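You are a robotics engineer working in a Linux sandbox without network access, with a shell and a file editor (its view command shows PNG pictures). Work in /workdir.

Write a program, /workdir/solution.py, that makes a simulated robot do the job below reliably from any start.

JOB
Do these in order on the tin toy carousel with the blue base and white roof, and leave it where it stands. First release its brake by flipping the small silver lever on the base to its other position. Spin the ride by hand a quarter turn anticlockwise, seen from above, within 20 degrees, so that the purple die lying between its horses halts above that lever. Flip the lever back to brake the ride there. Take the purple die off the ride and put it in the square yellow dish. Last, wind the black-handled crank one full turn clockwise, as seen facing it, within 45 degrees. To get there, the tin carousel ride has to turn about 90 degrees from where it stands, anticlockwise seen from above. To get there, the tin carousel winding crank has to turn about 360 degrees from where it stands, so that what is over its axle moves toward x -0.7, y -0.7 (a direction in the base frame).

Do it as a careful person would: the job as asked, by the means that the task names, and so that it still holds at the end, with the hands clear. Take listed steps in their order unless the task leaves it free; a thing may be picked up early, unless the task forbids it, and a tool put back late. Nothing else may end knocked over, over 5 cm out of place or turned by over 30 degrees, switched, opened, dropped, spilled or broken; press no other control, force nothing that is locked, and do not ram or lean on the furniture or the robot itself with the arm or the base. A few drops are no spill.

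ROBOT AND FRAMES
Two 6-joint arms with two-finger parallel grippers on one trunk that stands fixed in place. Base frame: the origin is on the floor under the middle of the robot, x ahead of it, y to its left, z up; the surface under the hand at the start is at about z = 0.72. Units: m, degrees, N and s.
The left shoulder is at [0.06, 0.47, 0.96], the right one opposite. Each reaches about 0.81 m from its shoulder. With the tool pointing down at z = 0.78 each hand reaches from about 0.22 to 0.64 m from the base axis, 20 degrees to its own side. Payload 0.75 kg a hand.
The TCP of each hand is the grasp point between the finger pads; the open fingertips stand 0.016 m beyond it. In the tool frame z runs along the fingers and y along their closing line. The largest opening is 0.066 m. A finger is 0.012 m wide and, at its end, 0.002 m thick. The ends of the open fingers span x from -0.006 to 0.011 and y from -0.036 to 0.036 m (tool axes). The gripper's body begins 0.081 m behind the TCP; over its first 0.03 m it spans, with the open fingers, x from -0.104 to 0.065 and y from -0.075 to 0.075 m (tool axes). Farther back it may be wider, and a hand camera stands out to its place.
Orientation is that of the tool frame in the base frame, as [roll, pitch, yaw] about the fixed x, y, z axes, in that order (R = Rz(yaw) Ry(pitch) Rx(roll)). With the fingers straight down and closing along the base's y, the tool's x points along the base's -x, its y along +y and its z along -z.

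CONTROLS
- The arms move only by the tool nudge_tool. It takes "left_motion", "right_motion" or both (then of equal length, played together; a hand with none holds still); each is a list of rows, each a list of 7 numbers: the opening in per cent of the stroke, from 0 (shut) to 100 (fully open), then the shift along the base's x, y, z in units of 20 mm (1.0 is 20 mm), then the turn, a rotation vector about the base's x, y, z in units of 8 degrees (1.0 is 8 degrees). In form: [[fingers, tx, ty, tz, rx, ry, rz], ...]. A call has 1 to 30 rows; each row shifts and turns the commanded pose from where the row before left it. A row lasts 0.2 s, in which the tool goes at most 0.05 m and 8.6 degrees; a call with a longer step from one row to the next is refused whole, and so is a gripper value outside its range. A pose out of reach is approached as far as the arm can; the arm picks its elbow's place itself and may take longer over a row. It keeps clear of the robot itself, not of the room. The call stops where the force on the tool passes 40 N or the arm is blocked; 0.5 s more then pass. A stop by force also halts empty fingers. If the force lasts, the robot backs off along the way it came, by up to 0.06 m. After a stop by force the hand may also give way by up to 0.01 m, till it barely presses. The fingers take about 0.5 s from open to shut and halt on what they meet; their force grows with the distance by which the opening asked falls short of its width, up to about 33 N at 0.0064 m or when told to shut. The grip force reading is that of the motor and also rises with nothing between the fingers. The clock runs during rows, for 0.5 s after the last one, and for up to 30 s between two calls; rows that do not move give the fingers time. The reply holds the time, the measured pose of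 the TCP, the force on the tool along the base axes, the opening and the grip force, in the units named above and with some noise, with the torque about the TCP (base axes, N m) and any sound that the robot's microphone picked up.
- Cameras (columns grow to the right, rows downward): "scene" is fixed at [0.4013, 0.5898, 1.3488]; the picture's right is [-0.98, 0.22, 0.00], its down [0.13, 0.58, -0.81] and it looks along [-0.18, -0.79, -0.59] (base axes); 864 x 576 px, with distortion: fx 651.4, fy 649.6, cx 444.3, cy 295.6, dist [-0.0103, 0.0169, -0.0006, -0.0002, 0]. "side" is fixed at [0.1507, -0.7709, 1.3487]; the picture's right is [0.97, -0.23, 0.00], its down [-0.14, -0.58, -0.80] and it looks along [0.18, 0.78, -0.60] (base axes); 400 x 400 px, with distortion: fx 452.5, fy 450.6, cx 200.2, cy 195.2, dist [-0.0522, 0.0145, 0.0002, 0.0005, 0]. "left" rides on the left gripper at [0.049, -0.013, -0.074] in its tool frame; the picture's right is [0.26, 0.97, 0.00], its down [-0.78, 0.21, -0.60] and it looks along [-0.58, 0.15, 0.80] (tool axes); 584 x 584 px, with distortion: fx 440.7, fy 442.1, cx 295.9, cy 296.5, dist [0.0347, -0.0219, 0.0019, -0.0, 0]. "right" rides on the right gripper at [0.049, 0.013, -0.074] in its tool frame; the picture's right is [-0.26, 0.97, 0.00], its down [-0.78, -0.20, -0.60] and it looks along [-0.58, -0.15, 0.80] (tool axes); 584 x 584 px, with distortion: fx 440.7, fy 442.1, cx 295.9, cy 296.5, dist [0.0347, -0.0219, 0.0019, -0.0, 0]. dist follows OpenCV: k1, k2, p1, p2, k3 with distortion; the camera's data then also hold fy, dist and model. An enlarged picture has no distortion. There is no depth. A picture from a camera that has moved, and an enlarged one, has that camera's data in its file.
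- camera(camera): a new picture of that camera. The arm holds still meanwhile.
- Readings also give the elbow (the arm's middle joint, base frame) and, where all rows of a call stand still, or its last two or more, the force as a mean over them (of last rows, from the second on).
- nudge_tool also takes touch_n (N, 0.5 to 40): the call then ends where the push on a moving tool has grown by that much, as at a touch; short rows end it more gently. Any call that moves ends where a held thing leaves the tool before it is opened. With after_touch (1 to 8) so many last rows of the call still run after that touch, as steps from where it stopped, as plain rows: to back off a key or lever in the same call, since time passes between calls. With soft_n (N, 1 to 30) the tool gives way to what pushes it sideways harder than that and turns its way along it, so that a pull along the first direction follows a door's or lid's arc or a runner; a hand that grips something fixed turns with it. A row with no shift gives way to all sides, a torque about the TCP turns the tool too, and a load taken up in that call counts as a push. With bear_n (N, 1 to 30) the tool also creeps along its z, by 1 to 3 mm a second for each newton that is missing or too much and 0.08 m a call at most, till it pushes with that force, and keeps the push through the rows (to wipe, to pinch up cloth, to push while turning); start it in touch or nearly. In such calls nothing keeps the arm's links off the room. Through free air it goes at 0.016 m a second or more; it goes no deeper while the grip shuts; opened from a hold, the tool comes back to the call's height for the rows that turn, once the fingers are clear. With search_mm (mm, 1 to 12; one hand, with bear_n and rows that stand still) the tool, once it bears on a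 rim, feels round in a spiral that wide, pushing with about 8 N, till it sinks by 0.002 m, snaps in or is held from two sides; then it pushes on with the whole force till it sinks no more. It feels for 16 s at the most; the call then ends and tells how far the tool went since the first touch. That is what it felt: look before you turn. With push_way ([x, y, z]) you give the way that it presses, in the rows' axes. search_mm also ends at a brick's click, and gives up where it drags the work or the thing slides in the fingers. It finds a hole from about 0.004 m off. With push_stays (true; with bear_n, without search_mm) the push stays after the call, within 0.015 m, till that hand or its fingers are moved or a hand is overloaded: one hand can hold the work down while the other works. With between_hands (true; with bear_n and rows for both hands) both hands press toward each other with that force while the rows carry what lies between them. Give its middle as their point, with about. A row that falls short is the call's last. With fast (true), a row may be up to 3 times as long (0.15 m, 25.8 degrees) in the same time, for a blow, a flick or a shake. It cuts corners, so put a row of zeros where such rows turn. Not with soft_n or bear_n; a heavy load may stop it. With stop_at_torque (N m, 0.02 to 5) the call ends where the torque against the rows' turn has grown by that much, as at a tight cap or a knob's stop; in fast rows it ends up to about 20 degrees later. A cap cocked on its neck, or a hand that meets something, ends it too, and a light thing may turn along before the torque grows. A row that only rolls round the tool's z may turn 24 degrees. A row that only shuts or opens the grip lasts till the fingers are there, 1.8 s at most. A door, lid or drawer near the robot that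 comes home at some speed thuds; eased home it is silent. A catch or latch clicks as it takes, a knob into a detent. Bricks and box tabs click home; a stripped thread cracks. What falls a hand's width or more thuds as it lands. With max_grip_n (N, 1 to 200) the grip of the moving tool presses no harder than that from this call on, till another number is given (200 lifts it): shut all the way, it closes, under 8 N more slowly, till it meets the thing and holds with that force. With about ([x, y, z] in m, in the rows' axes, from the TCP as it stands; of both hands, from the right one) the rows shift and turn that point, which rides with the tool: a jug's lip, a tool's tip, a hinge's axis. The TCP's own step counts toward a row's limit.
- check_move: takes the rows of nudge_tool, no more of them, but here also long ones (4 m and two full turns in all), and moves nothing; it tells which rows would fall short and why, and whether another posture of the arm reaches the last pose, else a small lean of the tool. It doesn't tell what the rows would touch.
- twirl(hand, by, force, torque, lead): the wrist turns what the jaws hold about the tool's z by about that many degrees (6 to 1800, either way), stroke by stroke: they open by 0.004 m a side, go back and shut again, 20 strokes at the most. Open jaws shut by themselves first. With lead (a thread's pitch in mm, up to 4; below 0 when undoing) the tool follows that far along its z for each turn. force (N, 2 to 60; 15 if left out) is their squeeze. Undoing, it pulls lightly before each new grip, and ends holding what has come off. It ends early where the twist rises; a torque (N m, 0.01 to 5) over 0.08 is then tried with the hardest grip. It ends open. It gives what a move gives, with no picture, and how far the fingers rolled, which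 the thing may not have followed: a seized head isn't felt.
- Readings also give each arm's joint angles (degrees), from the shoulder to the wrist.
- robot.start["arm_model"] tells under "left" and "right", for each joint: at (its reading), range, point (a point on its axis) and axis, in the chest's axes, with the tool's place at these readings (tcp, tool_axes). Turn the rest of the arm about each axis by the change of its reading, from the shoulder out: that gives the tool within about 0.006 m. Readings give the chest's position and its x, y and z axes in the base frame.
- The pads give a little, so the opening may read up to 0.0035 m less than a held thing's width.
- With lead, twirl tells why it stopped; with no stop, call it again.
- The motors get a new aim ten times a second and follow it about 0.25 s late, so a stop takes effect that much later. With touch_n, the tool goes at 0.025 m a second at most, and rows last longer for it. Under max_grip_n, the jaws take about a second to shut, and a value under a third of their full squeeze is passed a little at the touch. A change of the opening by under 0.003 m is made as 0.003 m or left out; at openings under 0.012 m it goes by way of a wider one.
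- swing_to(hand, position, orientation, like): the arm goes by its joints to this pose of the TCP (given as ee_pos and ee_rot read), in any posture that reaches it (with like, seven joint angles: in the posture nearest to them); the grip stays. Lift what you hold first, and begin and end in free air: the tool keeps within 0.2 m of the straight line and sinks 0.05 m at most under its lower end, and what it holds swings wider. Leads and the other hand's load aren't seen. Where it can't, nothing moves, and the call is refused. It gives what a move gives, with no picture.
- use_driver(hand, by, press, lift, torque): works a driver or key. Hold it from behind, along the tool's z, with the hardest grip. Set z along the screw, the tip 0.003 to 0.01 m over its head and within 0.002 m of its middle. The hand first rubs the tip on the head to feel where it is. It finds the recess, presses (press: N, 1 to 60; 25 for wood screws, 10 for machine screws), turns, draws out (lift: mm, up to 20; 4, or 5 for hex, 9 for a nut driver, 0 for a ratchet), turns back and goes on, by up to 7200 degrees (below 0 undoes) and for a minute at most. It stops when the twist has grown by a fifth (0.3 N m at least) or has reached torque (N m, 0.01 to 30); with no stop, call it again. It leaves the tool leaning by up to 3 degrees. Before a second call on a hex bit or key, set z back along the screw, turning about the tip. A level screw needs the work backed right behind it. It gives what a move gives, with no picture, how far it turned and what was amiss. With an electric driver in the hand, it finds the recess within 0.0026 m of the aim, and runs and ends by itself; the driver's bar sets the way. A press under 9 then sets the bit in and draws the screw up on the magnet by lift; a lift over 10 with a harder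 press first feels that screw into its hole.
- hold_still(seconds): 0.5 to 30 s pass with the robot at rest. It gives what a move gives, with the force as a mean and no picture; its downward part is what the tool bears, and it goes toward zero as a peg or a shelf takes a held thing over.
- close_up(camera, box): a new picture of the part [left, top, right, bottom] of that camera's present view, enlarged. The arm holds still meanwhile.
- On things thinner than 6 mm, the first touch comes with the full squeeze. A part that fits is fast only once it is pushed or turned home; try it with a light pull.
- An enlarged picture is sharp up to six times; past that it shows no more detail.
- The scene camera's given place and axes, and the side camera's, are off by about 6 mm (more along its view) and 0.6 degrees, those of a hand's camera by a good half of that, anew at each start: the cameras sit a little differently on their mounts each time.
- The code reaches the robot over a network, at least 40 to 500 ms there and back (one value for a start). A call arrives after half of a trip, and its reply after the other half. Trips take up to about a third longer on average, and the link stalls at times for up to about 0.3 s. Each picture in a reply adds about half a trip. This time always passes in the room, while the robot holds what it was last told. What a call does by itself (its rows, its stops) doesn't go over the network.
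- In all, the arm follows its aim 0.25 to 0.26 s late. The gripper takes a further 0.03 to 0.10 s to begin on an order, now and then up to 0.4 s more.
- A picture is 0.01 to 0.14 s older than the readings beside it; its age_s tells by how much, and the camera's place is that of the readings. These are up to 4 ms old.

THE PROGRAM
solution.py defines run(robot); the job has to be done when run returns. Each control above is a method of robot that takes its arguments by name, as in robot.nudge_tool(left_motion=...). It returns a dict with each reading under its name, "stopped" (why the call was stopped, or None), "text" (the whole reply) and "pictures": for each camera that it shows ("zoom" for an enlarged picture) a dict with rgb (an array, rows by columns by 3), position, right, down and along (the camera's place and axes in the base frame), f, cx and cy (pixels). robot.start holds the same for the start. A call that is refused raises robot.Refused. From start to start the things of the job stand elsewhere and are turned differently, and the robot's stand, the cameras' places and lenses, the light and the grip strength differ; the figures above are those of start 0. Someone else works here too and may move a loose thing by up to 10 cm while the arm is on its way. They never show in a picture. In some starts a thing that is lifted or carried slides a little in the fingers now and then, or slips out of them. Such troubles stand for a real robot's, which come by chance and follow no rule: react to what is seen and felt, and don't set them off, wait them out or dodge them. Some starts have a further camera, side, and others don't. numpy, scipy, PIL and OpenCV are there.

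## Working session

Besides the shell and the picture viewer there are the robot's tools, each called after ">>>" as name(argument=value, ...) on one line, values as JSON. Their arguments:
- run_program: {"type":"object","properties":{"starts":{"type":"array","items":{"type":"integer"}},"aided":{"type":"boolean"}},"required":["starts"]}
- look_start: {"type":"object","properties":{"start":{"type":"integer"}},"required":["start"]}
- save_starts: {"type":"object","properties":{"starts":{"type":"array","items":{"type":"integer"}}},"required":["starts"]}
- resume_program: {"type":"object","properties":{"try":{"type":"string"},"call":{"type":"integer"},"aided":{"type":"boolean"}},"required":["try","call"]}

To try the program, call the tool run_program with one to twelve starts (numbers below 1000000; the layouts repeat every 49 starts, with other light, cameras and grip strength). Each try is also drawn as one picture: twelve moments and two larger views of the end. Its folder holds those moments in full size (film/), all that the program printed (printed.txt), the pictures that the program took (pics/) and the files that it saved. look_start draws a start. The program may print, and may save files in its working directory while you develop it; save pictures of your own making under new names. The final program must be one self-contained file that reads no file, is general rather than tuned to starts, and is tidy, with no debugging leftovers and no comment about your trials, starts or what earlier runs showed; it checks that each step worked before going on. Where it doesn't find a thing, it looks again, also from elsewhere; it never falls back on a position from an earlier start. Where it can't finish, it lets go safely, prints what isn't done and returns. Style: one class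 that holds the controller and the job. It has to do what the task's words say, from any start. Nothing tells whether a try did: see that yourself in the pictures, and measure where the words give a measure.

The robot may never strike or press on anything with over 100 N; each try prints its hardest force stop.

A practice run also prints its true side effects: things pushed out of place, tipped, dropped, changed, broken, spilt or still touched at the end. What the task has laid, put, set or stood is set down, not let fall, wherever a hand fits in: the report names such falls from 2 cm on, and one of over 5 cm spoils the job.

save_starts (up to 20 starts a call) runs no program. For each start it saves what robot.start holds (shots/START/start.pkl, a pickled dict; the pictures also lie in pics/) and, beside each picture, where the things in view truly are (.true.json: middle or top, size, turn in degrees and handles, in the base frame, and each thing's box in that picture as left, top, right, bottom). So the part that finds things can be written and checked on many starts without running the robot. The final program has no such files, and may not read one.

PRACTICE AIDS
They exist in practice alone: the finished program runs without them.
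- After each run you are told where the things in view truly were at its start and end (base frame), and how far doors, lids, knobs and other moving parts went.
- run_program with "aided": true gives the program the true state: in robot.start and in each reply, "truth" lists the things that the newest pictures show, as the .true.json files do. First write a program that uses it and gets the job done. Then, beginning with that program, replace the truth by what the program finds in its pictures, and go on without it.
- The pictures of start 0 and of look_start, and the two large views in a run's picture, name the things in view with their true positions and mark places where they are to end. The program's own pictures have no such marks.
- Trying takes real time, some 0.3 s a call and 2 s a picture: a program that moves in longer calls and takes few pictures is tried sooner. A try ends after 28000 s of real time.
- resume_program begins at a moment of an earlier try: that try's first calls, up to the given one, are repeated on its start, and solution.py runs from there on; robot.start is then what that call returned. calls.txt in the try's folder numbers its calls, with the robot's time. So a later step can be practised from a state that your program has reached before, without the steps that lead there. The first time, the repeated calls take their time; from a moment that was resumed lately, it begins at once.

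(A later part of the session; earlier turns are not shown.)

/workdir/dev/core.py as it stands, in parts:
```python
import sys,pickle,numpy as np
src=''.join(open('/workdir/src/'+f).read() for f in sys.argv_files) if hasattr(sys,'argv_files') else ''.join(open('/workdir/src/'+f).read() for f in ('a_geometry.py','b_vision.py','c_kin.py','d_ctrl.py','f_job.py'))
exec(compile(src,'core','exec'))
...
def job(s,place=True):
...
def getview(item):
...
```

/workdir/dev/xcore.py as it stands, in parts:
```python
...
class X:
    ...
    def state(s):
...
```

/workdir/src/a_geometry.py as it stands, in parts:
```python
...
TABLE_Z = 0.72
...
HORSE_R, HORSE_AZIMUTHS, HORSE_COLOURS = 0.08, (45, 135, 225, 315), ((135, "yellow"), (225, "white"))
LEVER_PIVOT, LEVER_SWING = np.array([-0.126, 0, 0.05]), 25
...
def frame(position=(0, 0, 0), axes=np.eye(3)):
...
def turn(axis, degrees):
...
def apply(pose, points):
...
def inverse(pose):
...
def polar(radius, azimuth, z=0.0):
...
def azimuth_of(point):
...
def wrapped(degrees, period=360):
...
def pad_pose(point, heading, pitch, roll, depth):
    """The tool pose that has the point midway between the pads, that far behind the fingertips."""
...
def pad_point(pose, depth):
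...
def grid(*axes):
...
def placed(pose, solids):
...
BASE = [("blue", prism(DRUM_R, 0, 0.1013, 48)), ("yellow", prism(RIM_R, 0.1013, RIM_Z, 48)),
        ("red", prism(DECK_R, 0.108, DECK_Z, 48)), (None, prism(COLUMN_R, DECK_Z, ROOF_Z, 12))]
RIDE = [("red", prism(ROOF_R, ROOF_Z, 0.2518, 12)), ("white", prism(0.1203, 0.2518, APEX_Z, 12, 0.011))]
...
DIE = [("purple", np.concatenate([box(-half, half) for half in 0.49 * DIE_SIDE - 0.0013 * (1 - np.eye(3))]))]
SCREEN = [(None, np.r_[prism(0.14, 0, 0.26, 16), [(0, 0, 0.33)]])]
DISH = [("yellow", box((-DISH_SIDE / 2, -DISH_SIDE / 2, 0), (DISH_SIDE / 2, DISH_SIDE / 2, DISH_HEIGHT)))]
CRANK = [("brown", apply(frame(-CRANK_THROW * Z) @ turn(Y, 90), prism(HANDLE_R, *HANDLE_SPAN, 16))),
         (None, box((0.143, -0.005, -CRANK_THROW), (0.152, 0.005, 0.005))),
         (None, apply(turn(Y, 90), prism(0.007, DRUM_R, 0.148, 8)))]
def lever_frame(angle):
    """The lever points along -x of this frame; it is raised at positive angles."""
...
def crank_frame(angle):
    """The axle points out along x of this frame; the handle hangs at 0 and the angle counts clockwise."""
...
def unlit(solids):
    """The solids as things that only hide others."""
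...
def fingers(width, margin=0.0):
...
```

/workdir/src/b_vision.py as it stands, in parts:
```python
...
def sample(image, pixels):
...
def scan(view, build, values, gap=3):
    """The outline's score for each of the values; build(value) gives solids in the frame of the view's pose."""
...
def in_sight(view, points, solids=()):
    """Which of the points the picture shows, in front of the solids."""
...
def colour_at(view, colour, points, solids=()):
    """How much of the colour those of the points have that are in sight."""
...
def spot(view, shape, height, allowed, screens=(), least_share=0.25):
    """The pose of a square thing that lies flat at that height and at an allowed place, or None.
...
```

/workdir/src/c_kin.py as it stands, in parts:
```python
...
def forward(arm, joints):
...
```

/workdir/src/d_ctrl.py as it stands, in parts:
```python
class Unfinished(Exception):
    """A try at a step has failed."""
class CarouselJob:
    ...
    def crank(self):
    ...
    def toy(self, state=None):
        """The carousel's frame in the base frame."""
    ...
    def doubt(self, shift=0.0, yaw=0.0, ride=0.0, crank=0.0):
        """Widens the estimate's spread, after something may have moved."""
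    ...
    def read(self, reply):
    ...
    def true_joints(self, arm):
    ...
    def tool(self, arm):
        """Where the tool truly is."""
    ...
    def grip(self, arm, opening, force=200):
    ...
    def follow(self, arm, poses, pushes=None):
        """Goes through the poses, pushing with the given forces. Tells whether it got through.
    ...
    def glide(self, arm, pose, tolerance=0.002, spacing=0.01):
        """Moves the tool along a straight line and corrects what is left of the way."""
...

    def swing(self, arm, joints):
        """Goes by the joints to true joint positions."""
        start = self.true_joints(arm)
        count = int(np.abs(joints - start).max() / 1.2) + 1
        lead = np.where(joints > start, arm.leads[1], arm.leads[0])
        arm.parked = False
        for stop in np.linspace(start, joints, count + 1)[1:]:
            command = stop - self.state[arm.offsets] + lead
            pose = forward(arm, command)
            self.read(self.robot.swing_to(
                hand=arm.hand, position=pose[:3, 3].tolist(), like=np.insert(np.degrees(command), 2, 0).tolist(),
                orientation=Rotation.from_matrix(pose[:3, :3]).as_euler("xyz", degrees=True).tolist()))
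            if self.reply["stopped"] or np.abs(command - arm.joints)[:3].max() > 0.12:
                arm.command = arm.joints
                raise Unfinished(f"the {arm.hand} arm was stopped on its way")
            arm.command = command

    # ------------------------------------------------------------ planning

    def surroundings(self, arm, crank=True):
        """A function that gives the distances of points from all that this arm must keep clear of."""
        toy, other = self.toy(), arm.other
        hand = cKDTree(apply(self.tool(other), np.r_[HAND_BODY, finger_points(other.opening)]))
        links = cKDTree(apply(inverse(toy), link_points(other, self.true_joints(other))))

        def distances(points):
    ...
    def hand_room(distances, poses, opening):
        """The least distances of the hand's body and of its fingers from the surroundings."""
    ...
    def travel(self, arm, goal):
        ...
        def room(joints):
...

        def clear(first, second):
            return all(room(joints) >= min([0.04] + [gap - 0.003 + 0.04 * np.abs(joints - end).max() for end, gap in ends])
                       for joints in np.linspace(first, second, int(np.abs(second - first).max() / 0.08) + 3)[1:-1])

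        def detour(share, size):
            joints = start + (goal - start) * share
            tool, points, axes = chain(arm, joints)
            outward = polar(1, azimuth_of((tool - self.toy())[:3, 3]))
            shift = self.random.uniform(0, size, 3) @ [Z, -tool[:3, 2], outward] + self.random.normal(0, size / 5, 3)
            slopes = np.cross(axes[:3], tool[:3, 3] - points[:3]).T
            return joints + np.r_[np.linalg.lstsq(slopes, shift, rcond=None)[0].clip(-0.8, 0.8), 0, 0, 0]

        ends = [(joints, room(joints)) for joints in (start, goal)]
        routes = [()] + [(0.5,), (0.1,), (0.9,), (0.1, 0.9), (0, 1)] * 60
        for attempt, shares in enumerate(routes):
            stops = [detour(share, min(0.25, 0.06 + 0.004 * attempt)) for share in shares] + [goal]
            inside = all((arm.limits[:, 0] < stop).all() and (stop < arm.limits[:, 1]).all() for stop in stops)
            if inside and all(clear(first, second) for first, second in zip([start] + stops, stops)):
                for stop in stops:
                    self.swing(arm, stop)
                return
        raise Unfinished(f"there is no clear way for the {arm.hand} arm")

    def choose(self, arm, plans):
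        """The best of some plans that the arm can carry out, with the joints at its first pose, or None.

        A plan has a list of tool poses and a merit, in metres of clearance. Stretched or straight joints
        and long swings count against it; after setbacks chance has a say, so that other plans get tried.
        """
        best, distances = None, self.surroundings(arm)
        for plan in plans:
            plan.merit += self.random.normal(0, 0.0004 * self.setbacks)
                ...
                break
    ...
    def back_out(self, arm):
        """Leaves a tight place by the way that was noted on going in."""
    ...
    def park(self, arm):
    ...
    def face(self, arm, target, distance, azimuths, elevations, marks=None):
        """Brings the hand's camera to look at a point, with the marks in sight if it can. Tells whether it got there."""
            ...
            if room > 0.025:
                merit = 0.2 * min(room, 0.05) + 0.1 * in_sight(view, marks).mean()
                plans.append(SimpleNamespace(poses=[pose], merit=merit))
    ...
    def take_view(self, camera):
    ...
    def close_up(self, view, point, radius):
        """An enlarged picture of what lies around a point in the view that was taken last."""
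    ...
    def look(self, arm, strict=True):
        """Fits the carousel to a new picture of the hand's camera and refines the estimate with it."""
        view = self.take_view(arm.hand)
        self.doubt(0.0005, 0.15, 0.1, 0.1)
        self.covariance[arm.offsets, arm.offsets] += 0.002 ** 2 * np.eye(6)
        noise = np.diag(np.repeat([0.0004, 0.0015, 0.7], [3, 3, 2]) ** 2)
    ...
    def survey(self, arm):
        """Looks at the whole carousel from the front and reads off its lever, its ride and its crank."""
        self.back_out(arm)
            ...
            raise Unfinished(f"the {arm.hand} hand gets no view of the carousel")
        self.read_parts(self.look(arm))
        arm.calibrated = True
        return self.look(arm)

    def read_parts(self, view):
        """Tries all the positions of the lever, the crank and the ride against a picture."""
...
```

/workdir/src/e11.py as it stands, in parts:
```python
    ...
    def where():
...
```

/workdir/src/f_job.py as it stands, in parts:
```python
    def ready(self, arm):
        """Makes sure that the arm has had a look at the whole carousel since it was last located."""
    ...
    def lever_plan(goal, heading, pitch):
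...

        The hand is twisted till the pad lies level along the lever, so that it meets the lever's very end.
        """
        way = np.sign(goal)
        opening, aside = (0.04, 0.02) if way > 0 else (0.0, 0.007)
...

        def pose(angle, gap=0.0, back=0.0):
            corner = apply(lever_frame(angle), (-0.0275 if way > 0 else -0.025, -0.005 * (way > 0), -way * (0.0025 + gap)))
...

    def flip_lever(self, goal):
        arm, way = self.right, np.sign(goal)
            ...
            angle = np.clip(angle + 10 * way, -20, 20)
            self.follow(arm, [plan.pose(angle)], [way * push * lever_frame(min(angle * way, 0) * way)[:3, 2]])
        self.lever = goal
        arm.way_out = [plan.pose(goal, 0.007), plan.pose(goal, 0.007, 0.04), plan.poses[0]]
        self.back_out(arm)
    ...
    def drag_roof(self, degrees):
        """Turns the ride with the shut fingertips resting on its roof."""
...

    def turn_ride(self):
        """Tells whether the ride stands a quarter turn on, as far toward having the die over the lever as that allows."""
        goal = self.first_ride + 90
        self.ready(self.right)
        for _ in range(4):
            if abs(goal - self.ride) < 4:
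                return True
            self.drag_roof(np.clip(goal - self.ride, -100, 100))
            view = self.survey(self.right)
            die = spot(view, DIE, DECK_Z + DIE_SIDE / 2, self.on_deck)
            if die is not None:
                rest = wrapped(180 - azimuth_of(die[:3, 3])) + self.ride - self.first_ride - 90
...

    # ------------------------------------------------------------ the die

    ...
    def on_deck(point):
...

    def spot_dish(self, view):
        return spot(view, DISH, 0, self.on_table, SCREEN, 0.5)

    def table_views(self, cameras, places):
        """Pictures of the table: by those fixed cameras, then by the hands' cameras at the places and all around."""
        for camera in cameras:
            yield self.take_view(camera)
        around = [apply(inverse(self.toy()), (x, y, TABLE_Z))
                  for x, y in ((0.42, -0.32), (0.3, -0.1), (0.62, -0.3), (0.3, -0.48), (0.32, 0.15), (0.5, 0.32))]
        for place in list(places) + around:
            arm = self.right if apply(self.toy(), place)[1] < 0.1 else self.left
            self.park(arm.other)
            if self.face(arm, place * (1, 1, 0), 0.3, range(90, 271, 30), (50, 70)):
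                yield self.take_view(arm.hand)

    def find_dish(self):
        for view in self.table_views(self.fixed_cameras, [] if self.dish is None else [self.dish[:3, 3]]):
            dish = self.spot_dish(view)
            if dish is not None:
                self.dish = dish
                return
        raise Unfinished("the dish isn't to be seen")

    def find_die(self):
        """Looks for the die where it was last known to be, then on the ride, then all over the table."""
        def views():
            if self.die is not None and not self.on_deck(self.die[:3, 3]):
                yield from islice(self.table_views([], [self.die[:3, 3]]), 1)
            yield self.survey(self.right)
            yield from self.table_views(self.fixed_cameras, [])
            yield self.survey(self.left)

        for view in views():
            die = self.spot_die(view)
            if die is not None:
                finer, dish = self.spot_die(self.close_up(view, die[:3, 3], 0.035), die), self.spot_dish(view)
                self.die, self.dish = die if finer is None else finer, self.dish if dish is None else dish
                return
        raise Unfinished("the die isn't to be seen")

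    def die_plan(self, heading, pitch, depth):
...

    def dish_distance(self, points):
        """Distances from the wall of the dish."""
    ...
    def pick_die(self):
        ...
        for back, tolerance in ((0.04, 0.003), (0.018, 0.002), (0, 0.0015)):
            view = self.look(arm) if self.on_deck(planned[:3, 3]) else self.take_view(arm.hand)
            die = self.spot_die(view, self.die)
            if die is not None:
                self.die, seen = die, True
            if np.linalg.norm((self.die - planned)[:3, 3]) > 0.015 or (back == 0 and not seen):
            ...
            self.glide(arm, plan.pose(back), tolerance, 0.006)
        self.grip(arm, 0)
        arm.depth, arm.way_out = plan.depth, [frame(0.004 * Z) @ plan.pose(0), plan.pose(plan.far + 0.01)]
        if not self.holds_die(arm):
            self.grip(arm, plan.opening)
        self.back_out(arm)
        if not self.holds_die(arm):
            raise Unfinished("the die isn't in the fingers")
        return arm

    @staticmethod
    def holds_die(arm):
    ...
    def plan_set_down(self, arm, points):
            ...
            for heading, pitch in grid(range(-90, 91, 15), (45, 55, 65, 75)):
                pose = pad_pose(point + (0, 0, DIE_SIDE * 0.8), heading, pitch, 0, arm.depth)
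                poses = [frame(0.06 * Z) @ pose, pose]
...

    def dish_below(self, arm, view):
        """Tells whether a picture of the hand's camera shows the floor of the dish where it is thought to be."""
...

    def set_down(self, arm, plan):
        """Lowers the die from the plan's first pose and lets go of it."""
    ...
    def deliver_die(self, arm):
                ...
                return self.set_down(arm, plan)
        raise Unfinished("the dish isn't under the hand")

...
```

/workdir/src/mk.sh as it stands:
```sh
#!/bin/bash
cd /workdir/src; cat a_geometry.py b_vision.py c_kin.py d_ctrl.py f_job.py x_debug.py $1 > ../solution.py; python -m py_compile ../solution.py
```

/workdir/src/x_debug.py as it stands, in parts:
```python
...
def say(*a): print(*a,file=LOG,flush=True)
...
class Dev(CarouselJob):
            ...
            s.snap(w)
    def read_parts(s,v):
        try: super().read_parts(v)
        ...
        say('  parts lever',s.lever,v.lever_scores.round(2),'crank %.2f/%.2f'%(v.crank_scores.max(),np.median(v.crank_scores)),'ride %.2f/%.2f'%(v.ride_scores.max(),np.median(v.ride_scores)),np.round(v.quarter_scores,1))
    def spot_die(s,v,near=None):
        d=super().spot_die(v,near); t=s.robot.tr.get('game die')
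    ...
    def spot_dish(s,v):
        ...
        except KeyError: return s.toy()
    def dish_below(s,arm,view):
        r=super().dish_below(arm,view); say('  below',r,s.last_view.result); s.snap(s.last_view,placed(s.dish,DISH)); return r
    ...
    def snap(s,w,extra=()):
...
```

View /workdir/dev/o.png

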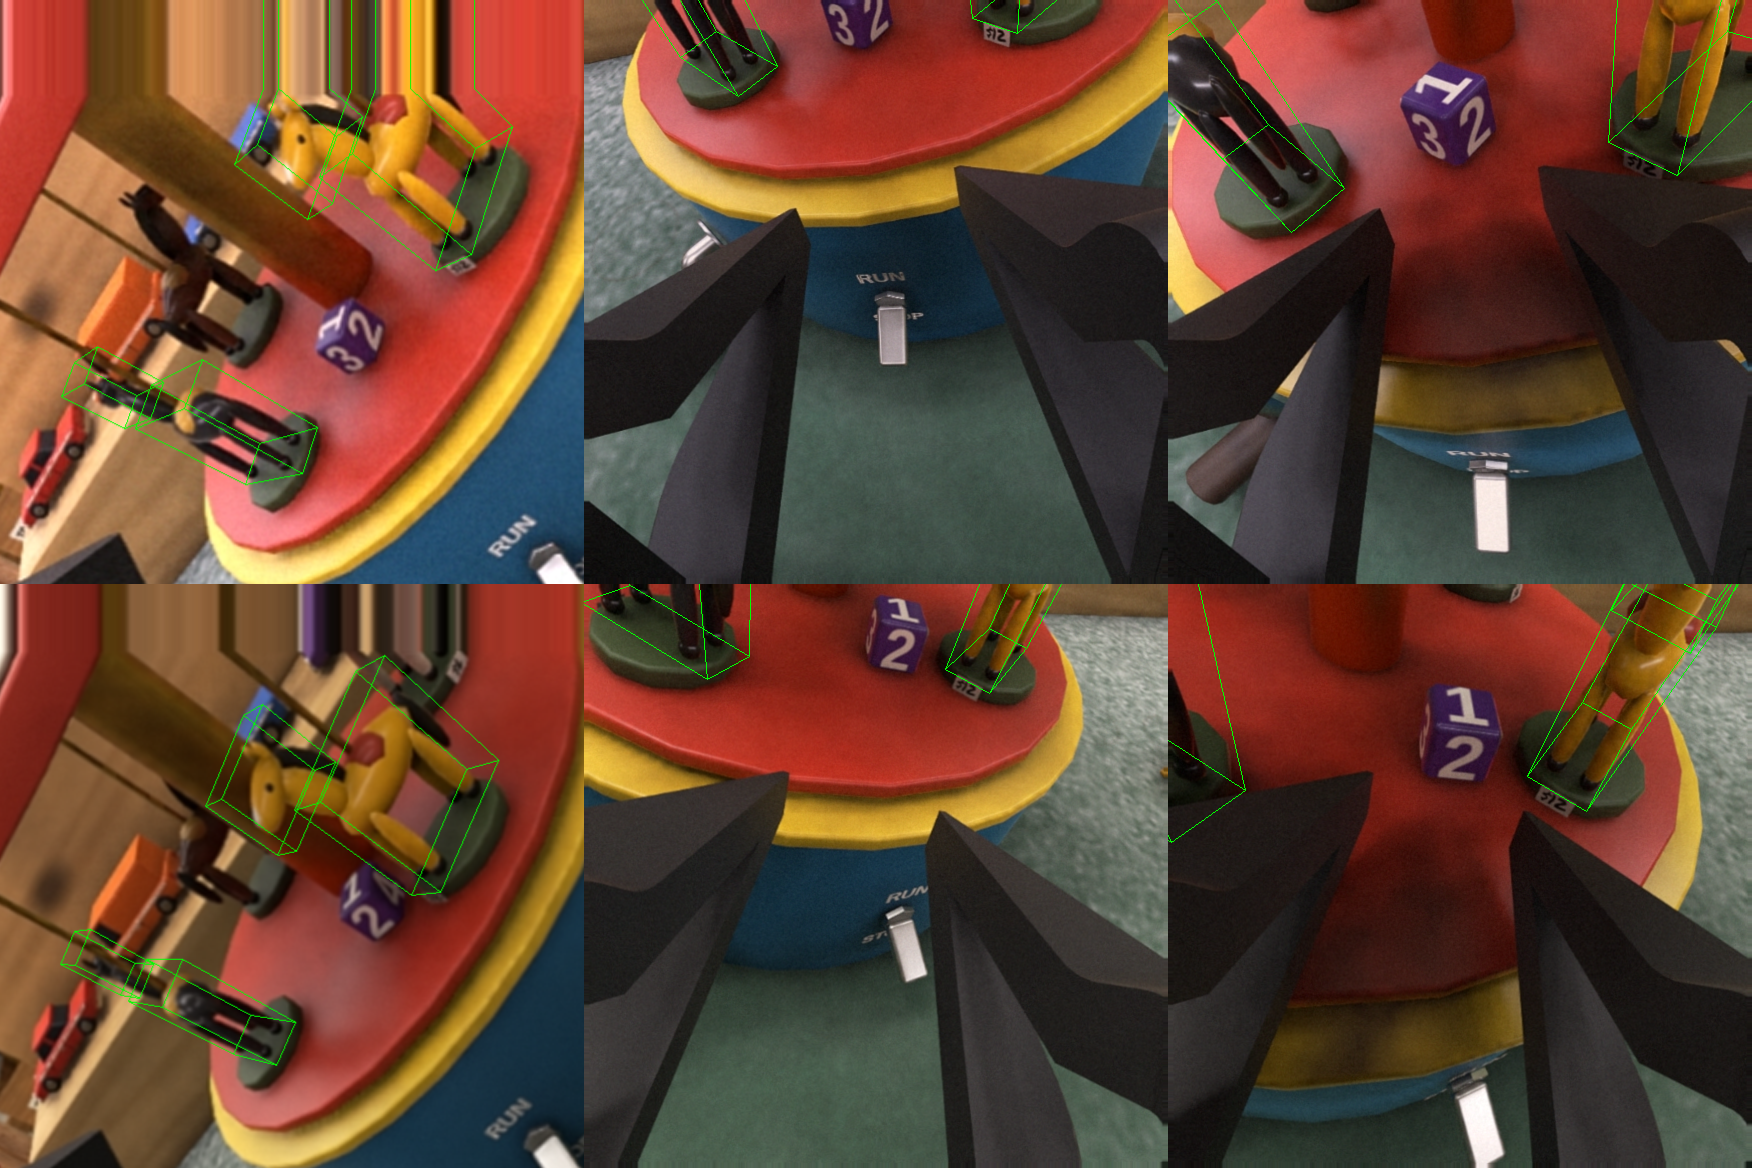

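```bash
cd /workdir/src; python3 - <<'E'
def sub(s,a,b,new):
    i=s.index(a); j=s.index(b,i); return s[:i]+new+s[j:]
s=open('d_ctrl.py').read()
s=sub(s,"    def swing(self, arm, joints):","    # ------------------------------------------------------------ planning",'''    def swing(self, arm, joints, longest=1.2):
        """Goes by the joints to true joint positions; in shorter swings where the robot refuses a long one."""
        start = self.true_joints(arm)
        lead = np.where(joints > start, arm.leads[1], arm.leads[0])
        arm.parked = False
        for stop in np.linspace(start, joints, int(np.abs(joints - start).max() / longest) + 2)[1:]:
            command = stop - self.state[arm.offsets] + lead
            pose = forward(arm, command)
            try:
                self.read(self.robot.swing_to(
                    hand=arm.hand, position=pose[:3, 3].tolist(), like=np.insert(np.degrees(command), 2, 0).tolist(),
                    orientation=Rotation.from_matrix(pose[:3, :3]).as_euler("xyz", degrees=True).tolist()))
            except self.robot.Refused:
                if longest < 0.3:
                    raise
                self.swing(arm, stop, longest / 2.5)
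                continue
            if self.reply["stopped"] or np.abs(command - arm.joints)[:3].max() > 0.12:
                arm.command, arm.other.command = arm.joints, arm.other.joints
                raise Unfinished(f"the {arm.hand} arm was stopped on its way")
            arm.command = command

''')
s=sub(s,"        def clear(first, second):","        def detour(",'''        def clear(first, second, wanted):
            return all(room(joints) >= min([wanted] + [gap - 0.003 + wanted * np.abs(joints - end).max() for end, gap in ends])
                       for joints in np.linspace(first, second, int(np.abs(second - first).max() / 0.08) + 3)[1:-1])

''')
s=sub(s,"        routes = [()]","                for stop in stops:",'''        routes = [(), (0.5,), (0.1,), (0.9,), (0.1, 0.9), (0, 1)] * 60
        for attempt, shares in enumerate(routes):
            stops = [detour(share, min(0.25, 0.06 + 0.004 * attempt)) for share in shares] + [goal]
            inside = all((arm.limits[:, 0] < stop).all() and (stop < arm.limits[:, 1]).all() for stop in stops)
            wanted = np.interp(attempt, (30, 300), (0.04, 0.015))
            if inside and all(clear(first, second, wanted) for first, second in zip([start] + stops, stops)):
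''')
s=s.replace("merit = 0.2 * min(room, 0.05) + 0.1 * in_sight(view, marks).mean()","merit = (0.2 * min(room, 0.05) + 0.1 * in_sight(view, marks).mean()\n                         + self.random.normal(0, 0.003 * self.setbacks))")
s=s.replace('"""Looks at the whole carousel from the front and reads off its lever, its ride and its crank."""','"""Looks at the whole carousel from the front. The left hand reads off its crank, the right its lever."""')
s=s.replace("""        self.read_parts(self.look(arm))
""","""        view = self.look(arm)
        self.read_ride(view)
        (self.read_crank if arm is self.left else self.read_lever)(view)
""")
i=s.index("    def read_parts(self, view):")
s=s[:i]+'''    def read_lever(self, view):
        """The lever stands in that position in which its end hides the blue of the base."""
        end, angles = grid(np.linspace(-0.025, -0.015, 6), (-0.002, 0, 0.002), [0]), (-LEVER_SWING, LEVER_SWING)
        samples = [colour_at(view, "not blue", apply(lever_frame(angle), end)) for angle in angles]
        view.lever_scores = shares = [sample.sum() / len(end) for sample in samples]
        if min(map(len, samples)) < len(end) or np.ptp(shares) < 0.3:
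            raise Unfinished("the lever isn't to be seen")
        self.lever = angles[np.argmax(shares)]

    def read_crank(self, view):
        angles = self.crank + np.arange(-180, 180, 6)
        view.crank_scores = scores = scan(view, lambda angle: placed(crank_frame(angle), CRANK) + unlit(BASE), angles)
        if scores.max() < 0.3:
            raise Unfinished("the crank isn't to be seen")
        self.reset_angle(self.CRANK, angles[np.argmax(scores)], 9)

    def read_ride(self, view):
        """The outlines tell the ride's angle up to quarter turns; the horses' colours tell the rest."""
        angles = self.ride + np.arange(-45, 45, 3)
        view.ride_scores = scores = scan(view, lambda angle: placed(turn(Z, angle), RIDE) + unlit(BASE), angles)
        angles = angles[np.argmax(scores)] + np.array([0, 90, -90, 180])
        flank, votes = grid([HORSE_R], np.linspace(-0.012, 0.012, 5), (0.152, 0.158)), np.array([4.0, 0, 0, 0])
        for index, angle in enumerate(angles):
            for azimuth, colour in HORSE_COLOURS:
                if abs(wrapped(angle + azimuth - azimuth_of(view.pose[:3, 3]))) < 85:
                    votes[index] += (colour_at(view, colour, apply(turn(Z, angle + azimuth), flank)) - 0.3).sum()
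        view.quarter_scores = votes
        self.reset_angle(self.RIDE, angles[np.argmax(votes)], 4.5)

    def reset_angle(self, index, angle, slack):
        if abs(angle - self.state[index]) > slack:
            self.state[index] = angle
            self.covariance[index, index] += (1.5 * slack) ** 2

'''
open('d_ctrl.py','w').write(s)

s=open('f_job.py').read()
s=sub(s,"        def pose(angle, gap=0.0, back=0.0):","    def flip_lever(",'''        def pose(angle, gap=0.0, back=0.0, slid=0.0):
            corner = apply(lever_frame(angle), (-0.0275 if way > 0 else -0.025, -0.005 * (way > 0), -way * (0.0025 + gap)))
            return pad_pose(corner + (way > 0) * (0.005 - slid) * X, heading, pitch, -90 - twist, 0.012) @ frame((0, aside, -back))

        return SimpleNamespace(opening=opening, pose=pose, poses=[
            frame(0.04 * Z) @ pose(-goal, 0.006, 0.08), pose(-goal, 0.006, 0.035), pose(-goal, 0.006), pose(goal, slid=0.008)])

''')
s=s.replace("""The hand is twisted till the pad lies level along the lever, so that it meets the lever's very end.
""","""The hand is twisted till the pad lies level along the lever, so that it meets the lever's very end.
        The pad slides outward as it lifts, since its friction would otherwise hold that end back.
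""")
s=s.replace("self.follow(arm, [plan.pose(angle)], [way * push","self.follow(arm, [plan.pose(angle, slid=min(0.008, 0.001 * push))], [way * push")
s=s.replace("arm.way_out = [plan.pose(goal, 0.007), plan.pose(goal, 0.007, 0.04), plan.poses[0]]","arm.way_out = [plan.pose(goal, 0.007, 0, 0.008), plan.pose(goal, 0.007, 0.04, 0.008), plan.poses[0]]")
s=sub(s,"    def turn_ride(self):","    # ------------------------------------------------------------ the die",'''    def turn_ride(self):
        """Tells whether the ride is seen to stand a quarter turn on."""
        goal = self.first_ride + 90
        self.ready(self.right)
        for slack in (4, 4, 6, 8):
            if abs(goal - self.ride) > slack:
                self.drag_roof(np.clip(goal - self.ride, -100, 100))
                self.survey(self.right)
        return abs(goal - self.ride) < 10

''')
s=sub(s,"    def spot_dish(self, view):","    def dish_distance(",'''    def spot_dish(self, view):
        dish = spot(view, DISH, 0, self.on_table, SCREEN, 0.4)
        return dish if dish is not None and self.shows_dish(view, dish) else None

    def shows_dish(self, view, dish):
        """Tells whether the picture is yellow just where a dish at that pose would be."""
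        span = np.linspace(-0.12, 0.12, 40)
        points = apply(dish, grid(span, span, [0]))
        held = [(None, 1.6 * DIE[0][1] + pad_point(self.tool(arm), 0.005)) for arm in self.arms.values() if self.holds_die(arm)]
        points = points[in_sight(view, points, SCREEN + held)]
        covered, yellow = ~in_sight(view, points, placed(dish, DISH)), colour_at(view, "yellow", points) > 0.5
        view.overlap = ((covered & yellow).sum(), (covered | yellow).sum())
        return (covered & yellow).sum() > 0.75 * max(80, (covered | yellow).sum())

    def table_views(self, hints):
        """Pictures of the table by the hands' cameras: at the poses that are hinted at, then all around."""
        places = [hint[:3, 3] * (1, 1, 0) for hint in hints if hint is not None]
        places += [apply(inverse(self.toy()), (x, y, TABLE_Z)) * (1, 1, 0)
                   for x, y in ((0.44, -0.32), (0.3, -0.1), (0.62, -0.3), (0.3, -0.48), (0.32, 0.15), (0.5, 0.32))]
        for place in places:
            arm = self.right if apply(self.toy(), place)[1] < 0.1 else self.left
            marks = place + grid((-0.08, 0, 0.08), (-0.08, 0, 0.08), [0])
            self.park(arm.other)
            if self.face(arm, place, 0.32, range(90, 271, 30), (55, 70), marks):
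                yield self.take_view(arm.hand)

    def find_dish(self):
        """The fixed cameras only give hints, since the carousel may hide much of the dish from them."""
        hints = [self.spot_dish(self.take_view(camera)) for camera in self.fixed_cameras[::-1]]
        for view in self.table_views(hints + [self.dish]):
            dish = self.spot_dish(view)
            if dish is not None:
                self.dish = dish
                return
        raise Unfinished("the dish isn't to be seen")

    def find_die(self):
        """Looks for the die where it was last known to be, then on the ride, then all over the table."""
        def views():
            if self.die is not None and not self.on_deck(self.die[:3, 3]):
                yield from islice(self.table_views([self.die]), 1)
            yield self.survey(self.right)
            yield from self.table_views([self.spot_die(self.take_view(camera)) for camera in self.fixed_cameras])
            yield self.survey(self.left)

        for view in views():
            die = self.spot_die(view)
            if die is not None:
                finer, dish = self.spot_die(self.close_up(view, die[:3, 3], 0.035), die), self.spot_dish(view)
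                self.die, self.dish = die if finer is None else finer, self.dish if dish is None else dish
                return
        raise Unfinished("the die isn't to be seen")

    def die_plan(self, heading, pitch, depth):
        """On the ride the hand comes in level between two horses; on the table it comes down along its fingers."""
        centre, corners = self.die[:3, 3], apply(self.die, DIE[0][1])
        opening = np.ptp(corners @ polar(1, heading + 90)) + (0.008 if self.on_deck(centre) else 0.018)

        def pose(back, lift=0.0):
            grasp = pad_pose(self.die[:3, 3] + lift * Z, heading, pitch, 0, depth)
            if self.on_deck(centre):
                return frame(polar(-back, heading, 0.004 + 0.1 * back)) @ grasp
            return frame(0.002 * Z) @ grasp @ frame(-back * Z)

        far = max(0.06, 0.16 - np.hypot(*centre[:2]))
        return SimpleNamespace(opening=opening, pose=pose, far=far, depth=depth, name=(heading, pitch, depth),
                               poses=[pose(back) for back in (far, 0.04, 0.02, 0.01, 0)] + [pose(0, 0.004)])

    def plan_pick(self, arm):
        centre, distances, plans = self.die[:3, 3], self.surroundings(arm), []
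        if self.on_deck(centre):
            gap = azimuth_of(centre) - wrapped(azimuth_of(centre) - self.ride, 90)
            choices = grid(gap + 180 + np.arange(-40, 41, 4), (19, 22, 25), (0.003, 0.007))
        else:
            choices = grid(azimuth_of(self.die[:3, 0]) + np.arange(0, 360, 15), (50, 65, 80), [0.005])
        for choice in choices:
            plan = self.die_plan(*choice)
            body, tips = self.hand_room(lambda points: np.minimum(distances(points), self.dish_distance(points)),
                                        plan.poses, plan.opening)
            plan.merit = min(body, 0.007) + 2 * min(tips, 0.004) + 0.6 * plan.depth - 0.3 * plan.opening
            plan.name += (body, tips)
            if body > -0.004 and tips > -0.007:
                plans.append(plan)
        return self.choose(arm, plans)

''')
s=sub(s,"        self.grip(arm, 0)\n        arm.depth,","        if not self.holds_die(arm):\n            raise Unfinished(\"the die isn't in the fingers\")",'''        self.grip(arm, 0)
        arm.depth, arm.way_out = plan.depth, [plan.pose(0.03, 0.004), plan.pose(plan.far + 0.01, 0.004)]
        if self.holds_die(arm):
            self.glide(arm, plan.pose(0, 0.005), 0.002)
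        else:
            self.grip(arm, plan.opening)
        self.back_out(arm)
        self.doubt(0.002, 1, 3)
''')
s=sub(s,"    def dish_below(self","    def set_down(self","")
s=sub(s,"            view = self.take_view(arm.hand)\n            dish = self.spot_dish(view)\n            self.dish = self.dish","        raise Unfinished(\"the dish isn't under the hand\")",'''            if self.shows_dish(self.take_view(arm.hand), self.dish):
                return self.set_down(arm, plan)
            self.find_dish()
''')
s=s.replace("DIE_SIDE * 0.8), heading","DIE_SIDE * 0.9), heading")
s=s.replace("""        self.survey(self.left)
        self.first_lever""","""        self.survey(self.left)
        self.survey(self.right)
        self.first_lever""")
open('f_job.py','w').write(s)

s=open('x_debug.py').read()
s=sub(s,"    def read_parts(s,v):","    def spot_die(",'''    def read_lever(s,v):
        try: super().read_lever(v)
        finally: say('  parts lever',s.lever,np.round(v.lever_scores,2),'ride %.2f/%.2f'%(v.ride_scores.max(),np.median(v.ride_scores)),np.round(v.quarter_scores,1))
    def read_crank(s,v):
        try: super().read_crank(v)
        finally: say('  parts Crank %.2f/%.2f'%(v.crank_scores.max(),np.median(v.crank_scores)),'ride %.2f/%.2f'%(v.ride_scores.max(),np.median(v.ride_scores)),np.round(v.quarter_scores,1))
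''')
s=sub(s,"    def dish_below(","    def choose(",'''    def shows_dish(s,v,d):
        r=super().shows_dish(v,d); say('  overlap',v.n,r,'%d/%d'%v.overlap); s.snap(v,placed(d,DISH)); return r
''')
open('x_debug.py','w').write(s)
E
cat > e2.py <<'E'
def exp(j):
    j.wind_crank=lambda: True
    j.run()
E
./mk.sh e2.py; cd ../dev; cat > t29.py <<'E'
from core import *
for run,s in ((17,0),(21,0),(21,5),(21,17),(20,19)):
    V=views(run,s); j=job(s); out=[]
    for n in V:
        cam,pose,_,lever,*_=V[n][1]
        if cam=='right' and 0.3<np.linalg.norm(pose[:3,3]-polar(0.08,165,0.09))<0.37 and pose[2,3]<0.3 and n-1 in V:
            v=getview(V[n])
            if v.focal[0]>500: continue
            try: j.read_lever(v)
            except Unfinished: out.append('!!')
            out.append('%d:%d %.2f %.2f'%(n,v.tr['tin carousel brake lever']['now'],*v.lever_scores))
    print(run,s,' | '.join(out))
E
python3 t29.py
```

```text
17 0 13:0 1.00 0.67 | 50:50 0.06 0.98 | 68:50 0.06 0.98 | 83:50 0.07 0.99 | !! | 104:0 1.00 0.75 | !! | 108:0 1.00 0.75 | !! | 152:0 1.00 0.78 | !! | 187:0 1.00 0.79 | !! | 255:0 1.00 0.75
21 0 13:0 1.00 0.70 | 53:50 0.06 0.98 | 71:50 0.07 0.98 | !! | 96:0 1.00 0.73 | !! | 101:0 1.00 0.73 | !! | 107:0 1.00 0.76 | !! | 113:0 1.00 0.76
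21 5 !! | 13:0 1.00 0.86 | 57:50 0.13 0.95 | 76:50 0.10 0.96 | 89:50 0.11 0.95 | !! | 110:0 1.00 0.87 | !! | 114:0 1.00 0.87 | !! | 211:0 1.00 0.78 | !! | 223:0 1.00 0.80 | !! | 234:0 1.00 0.83 | !! | 246:0 1.00 0.83
21 17 !! | 16:0 1.00 0.73 | 61:50 0.08 0.99 | 82:50 0.06 0.98 | 96:50 0.07 0.98 | !! | 115:0 1.00 0.86 | !! | 119:0 1.00 0.84 | !! | 123:0 1.00 0.81 | !! | 127:0 1.00 0.82 | !! | 131:0 1.00 0.83 | !! | 135:0 1.00 0.82 | !! | 139:0 1.00 0.84
20 19 !! | 15:0 1.00 0.98
```

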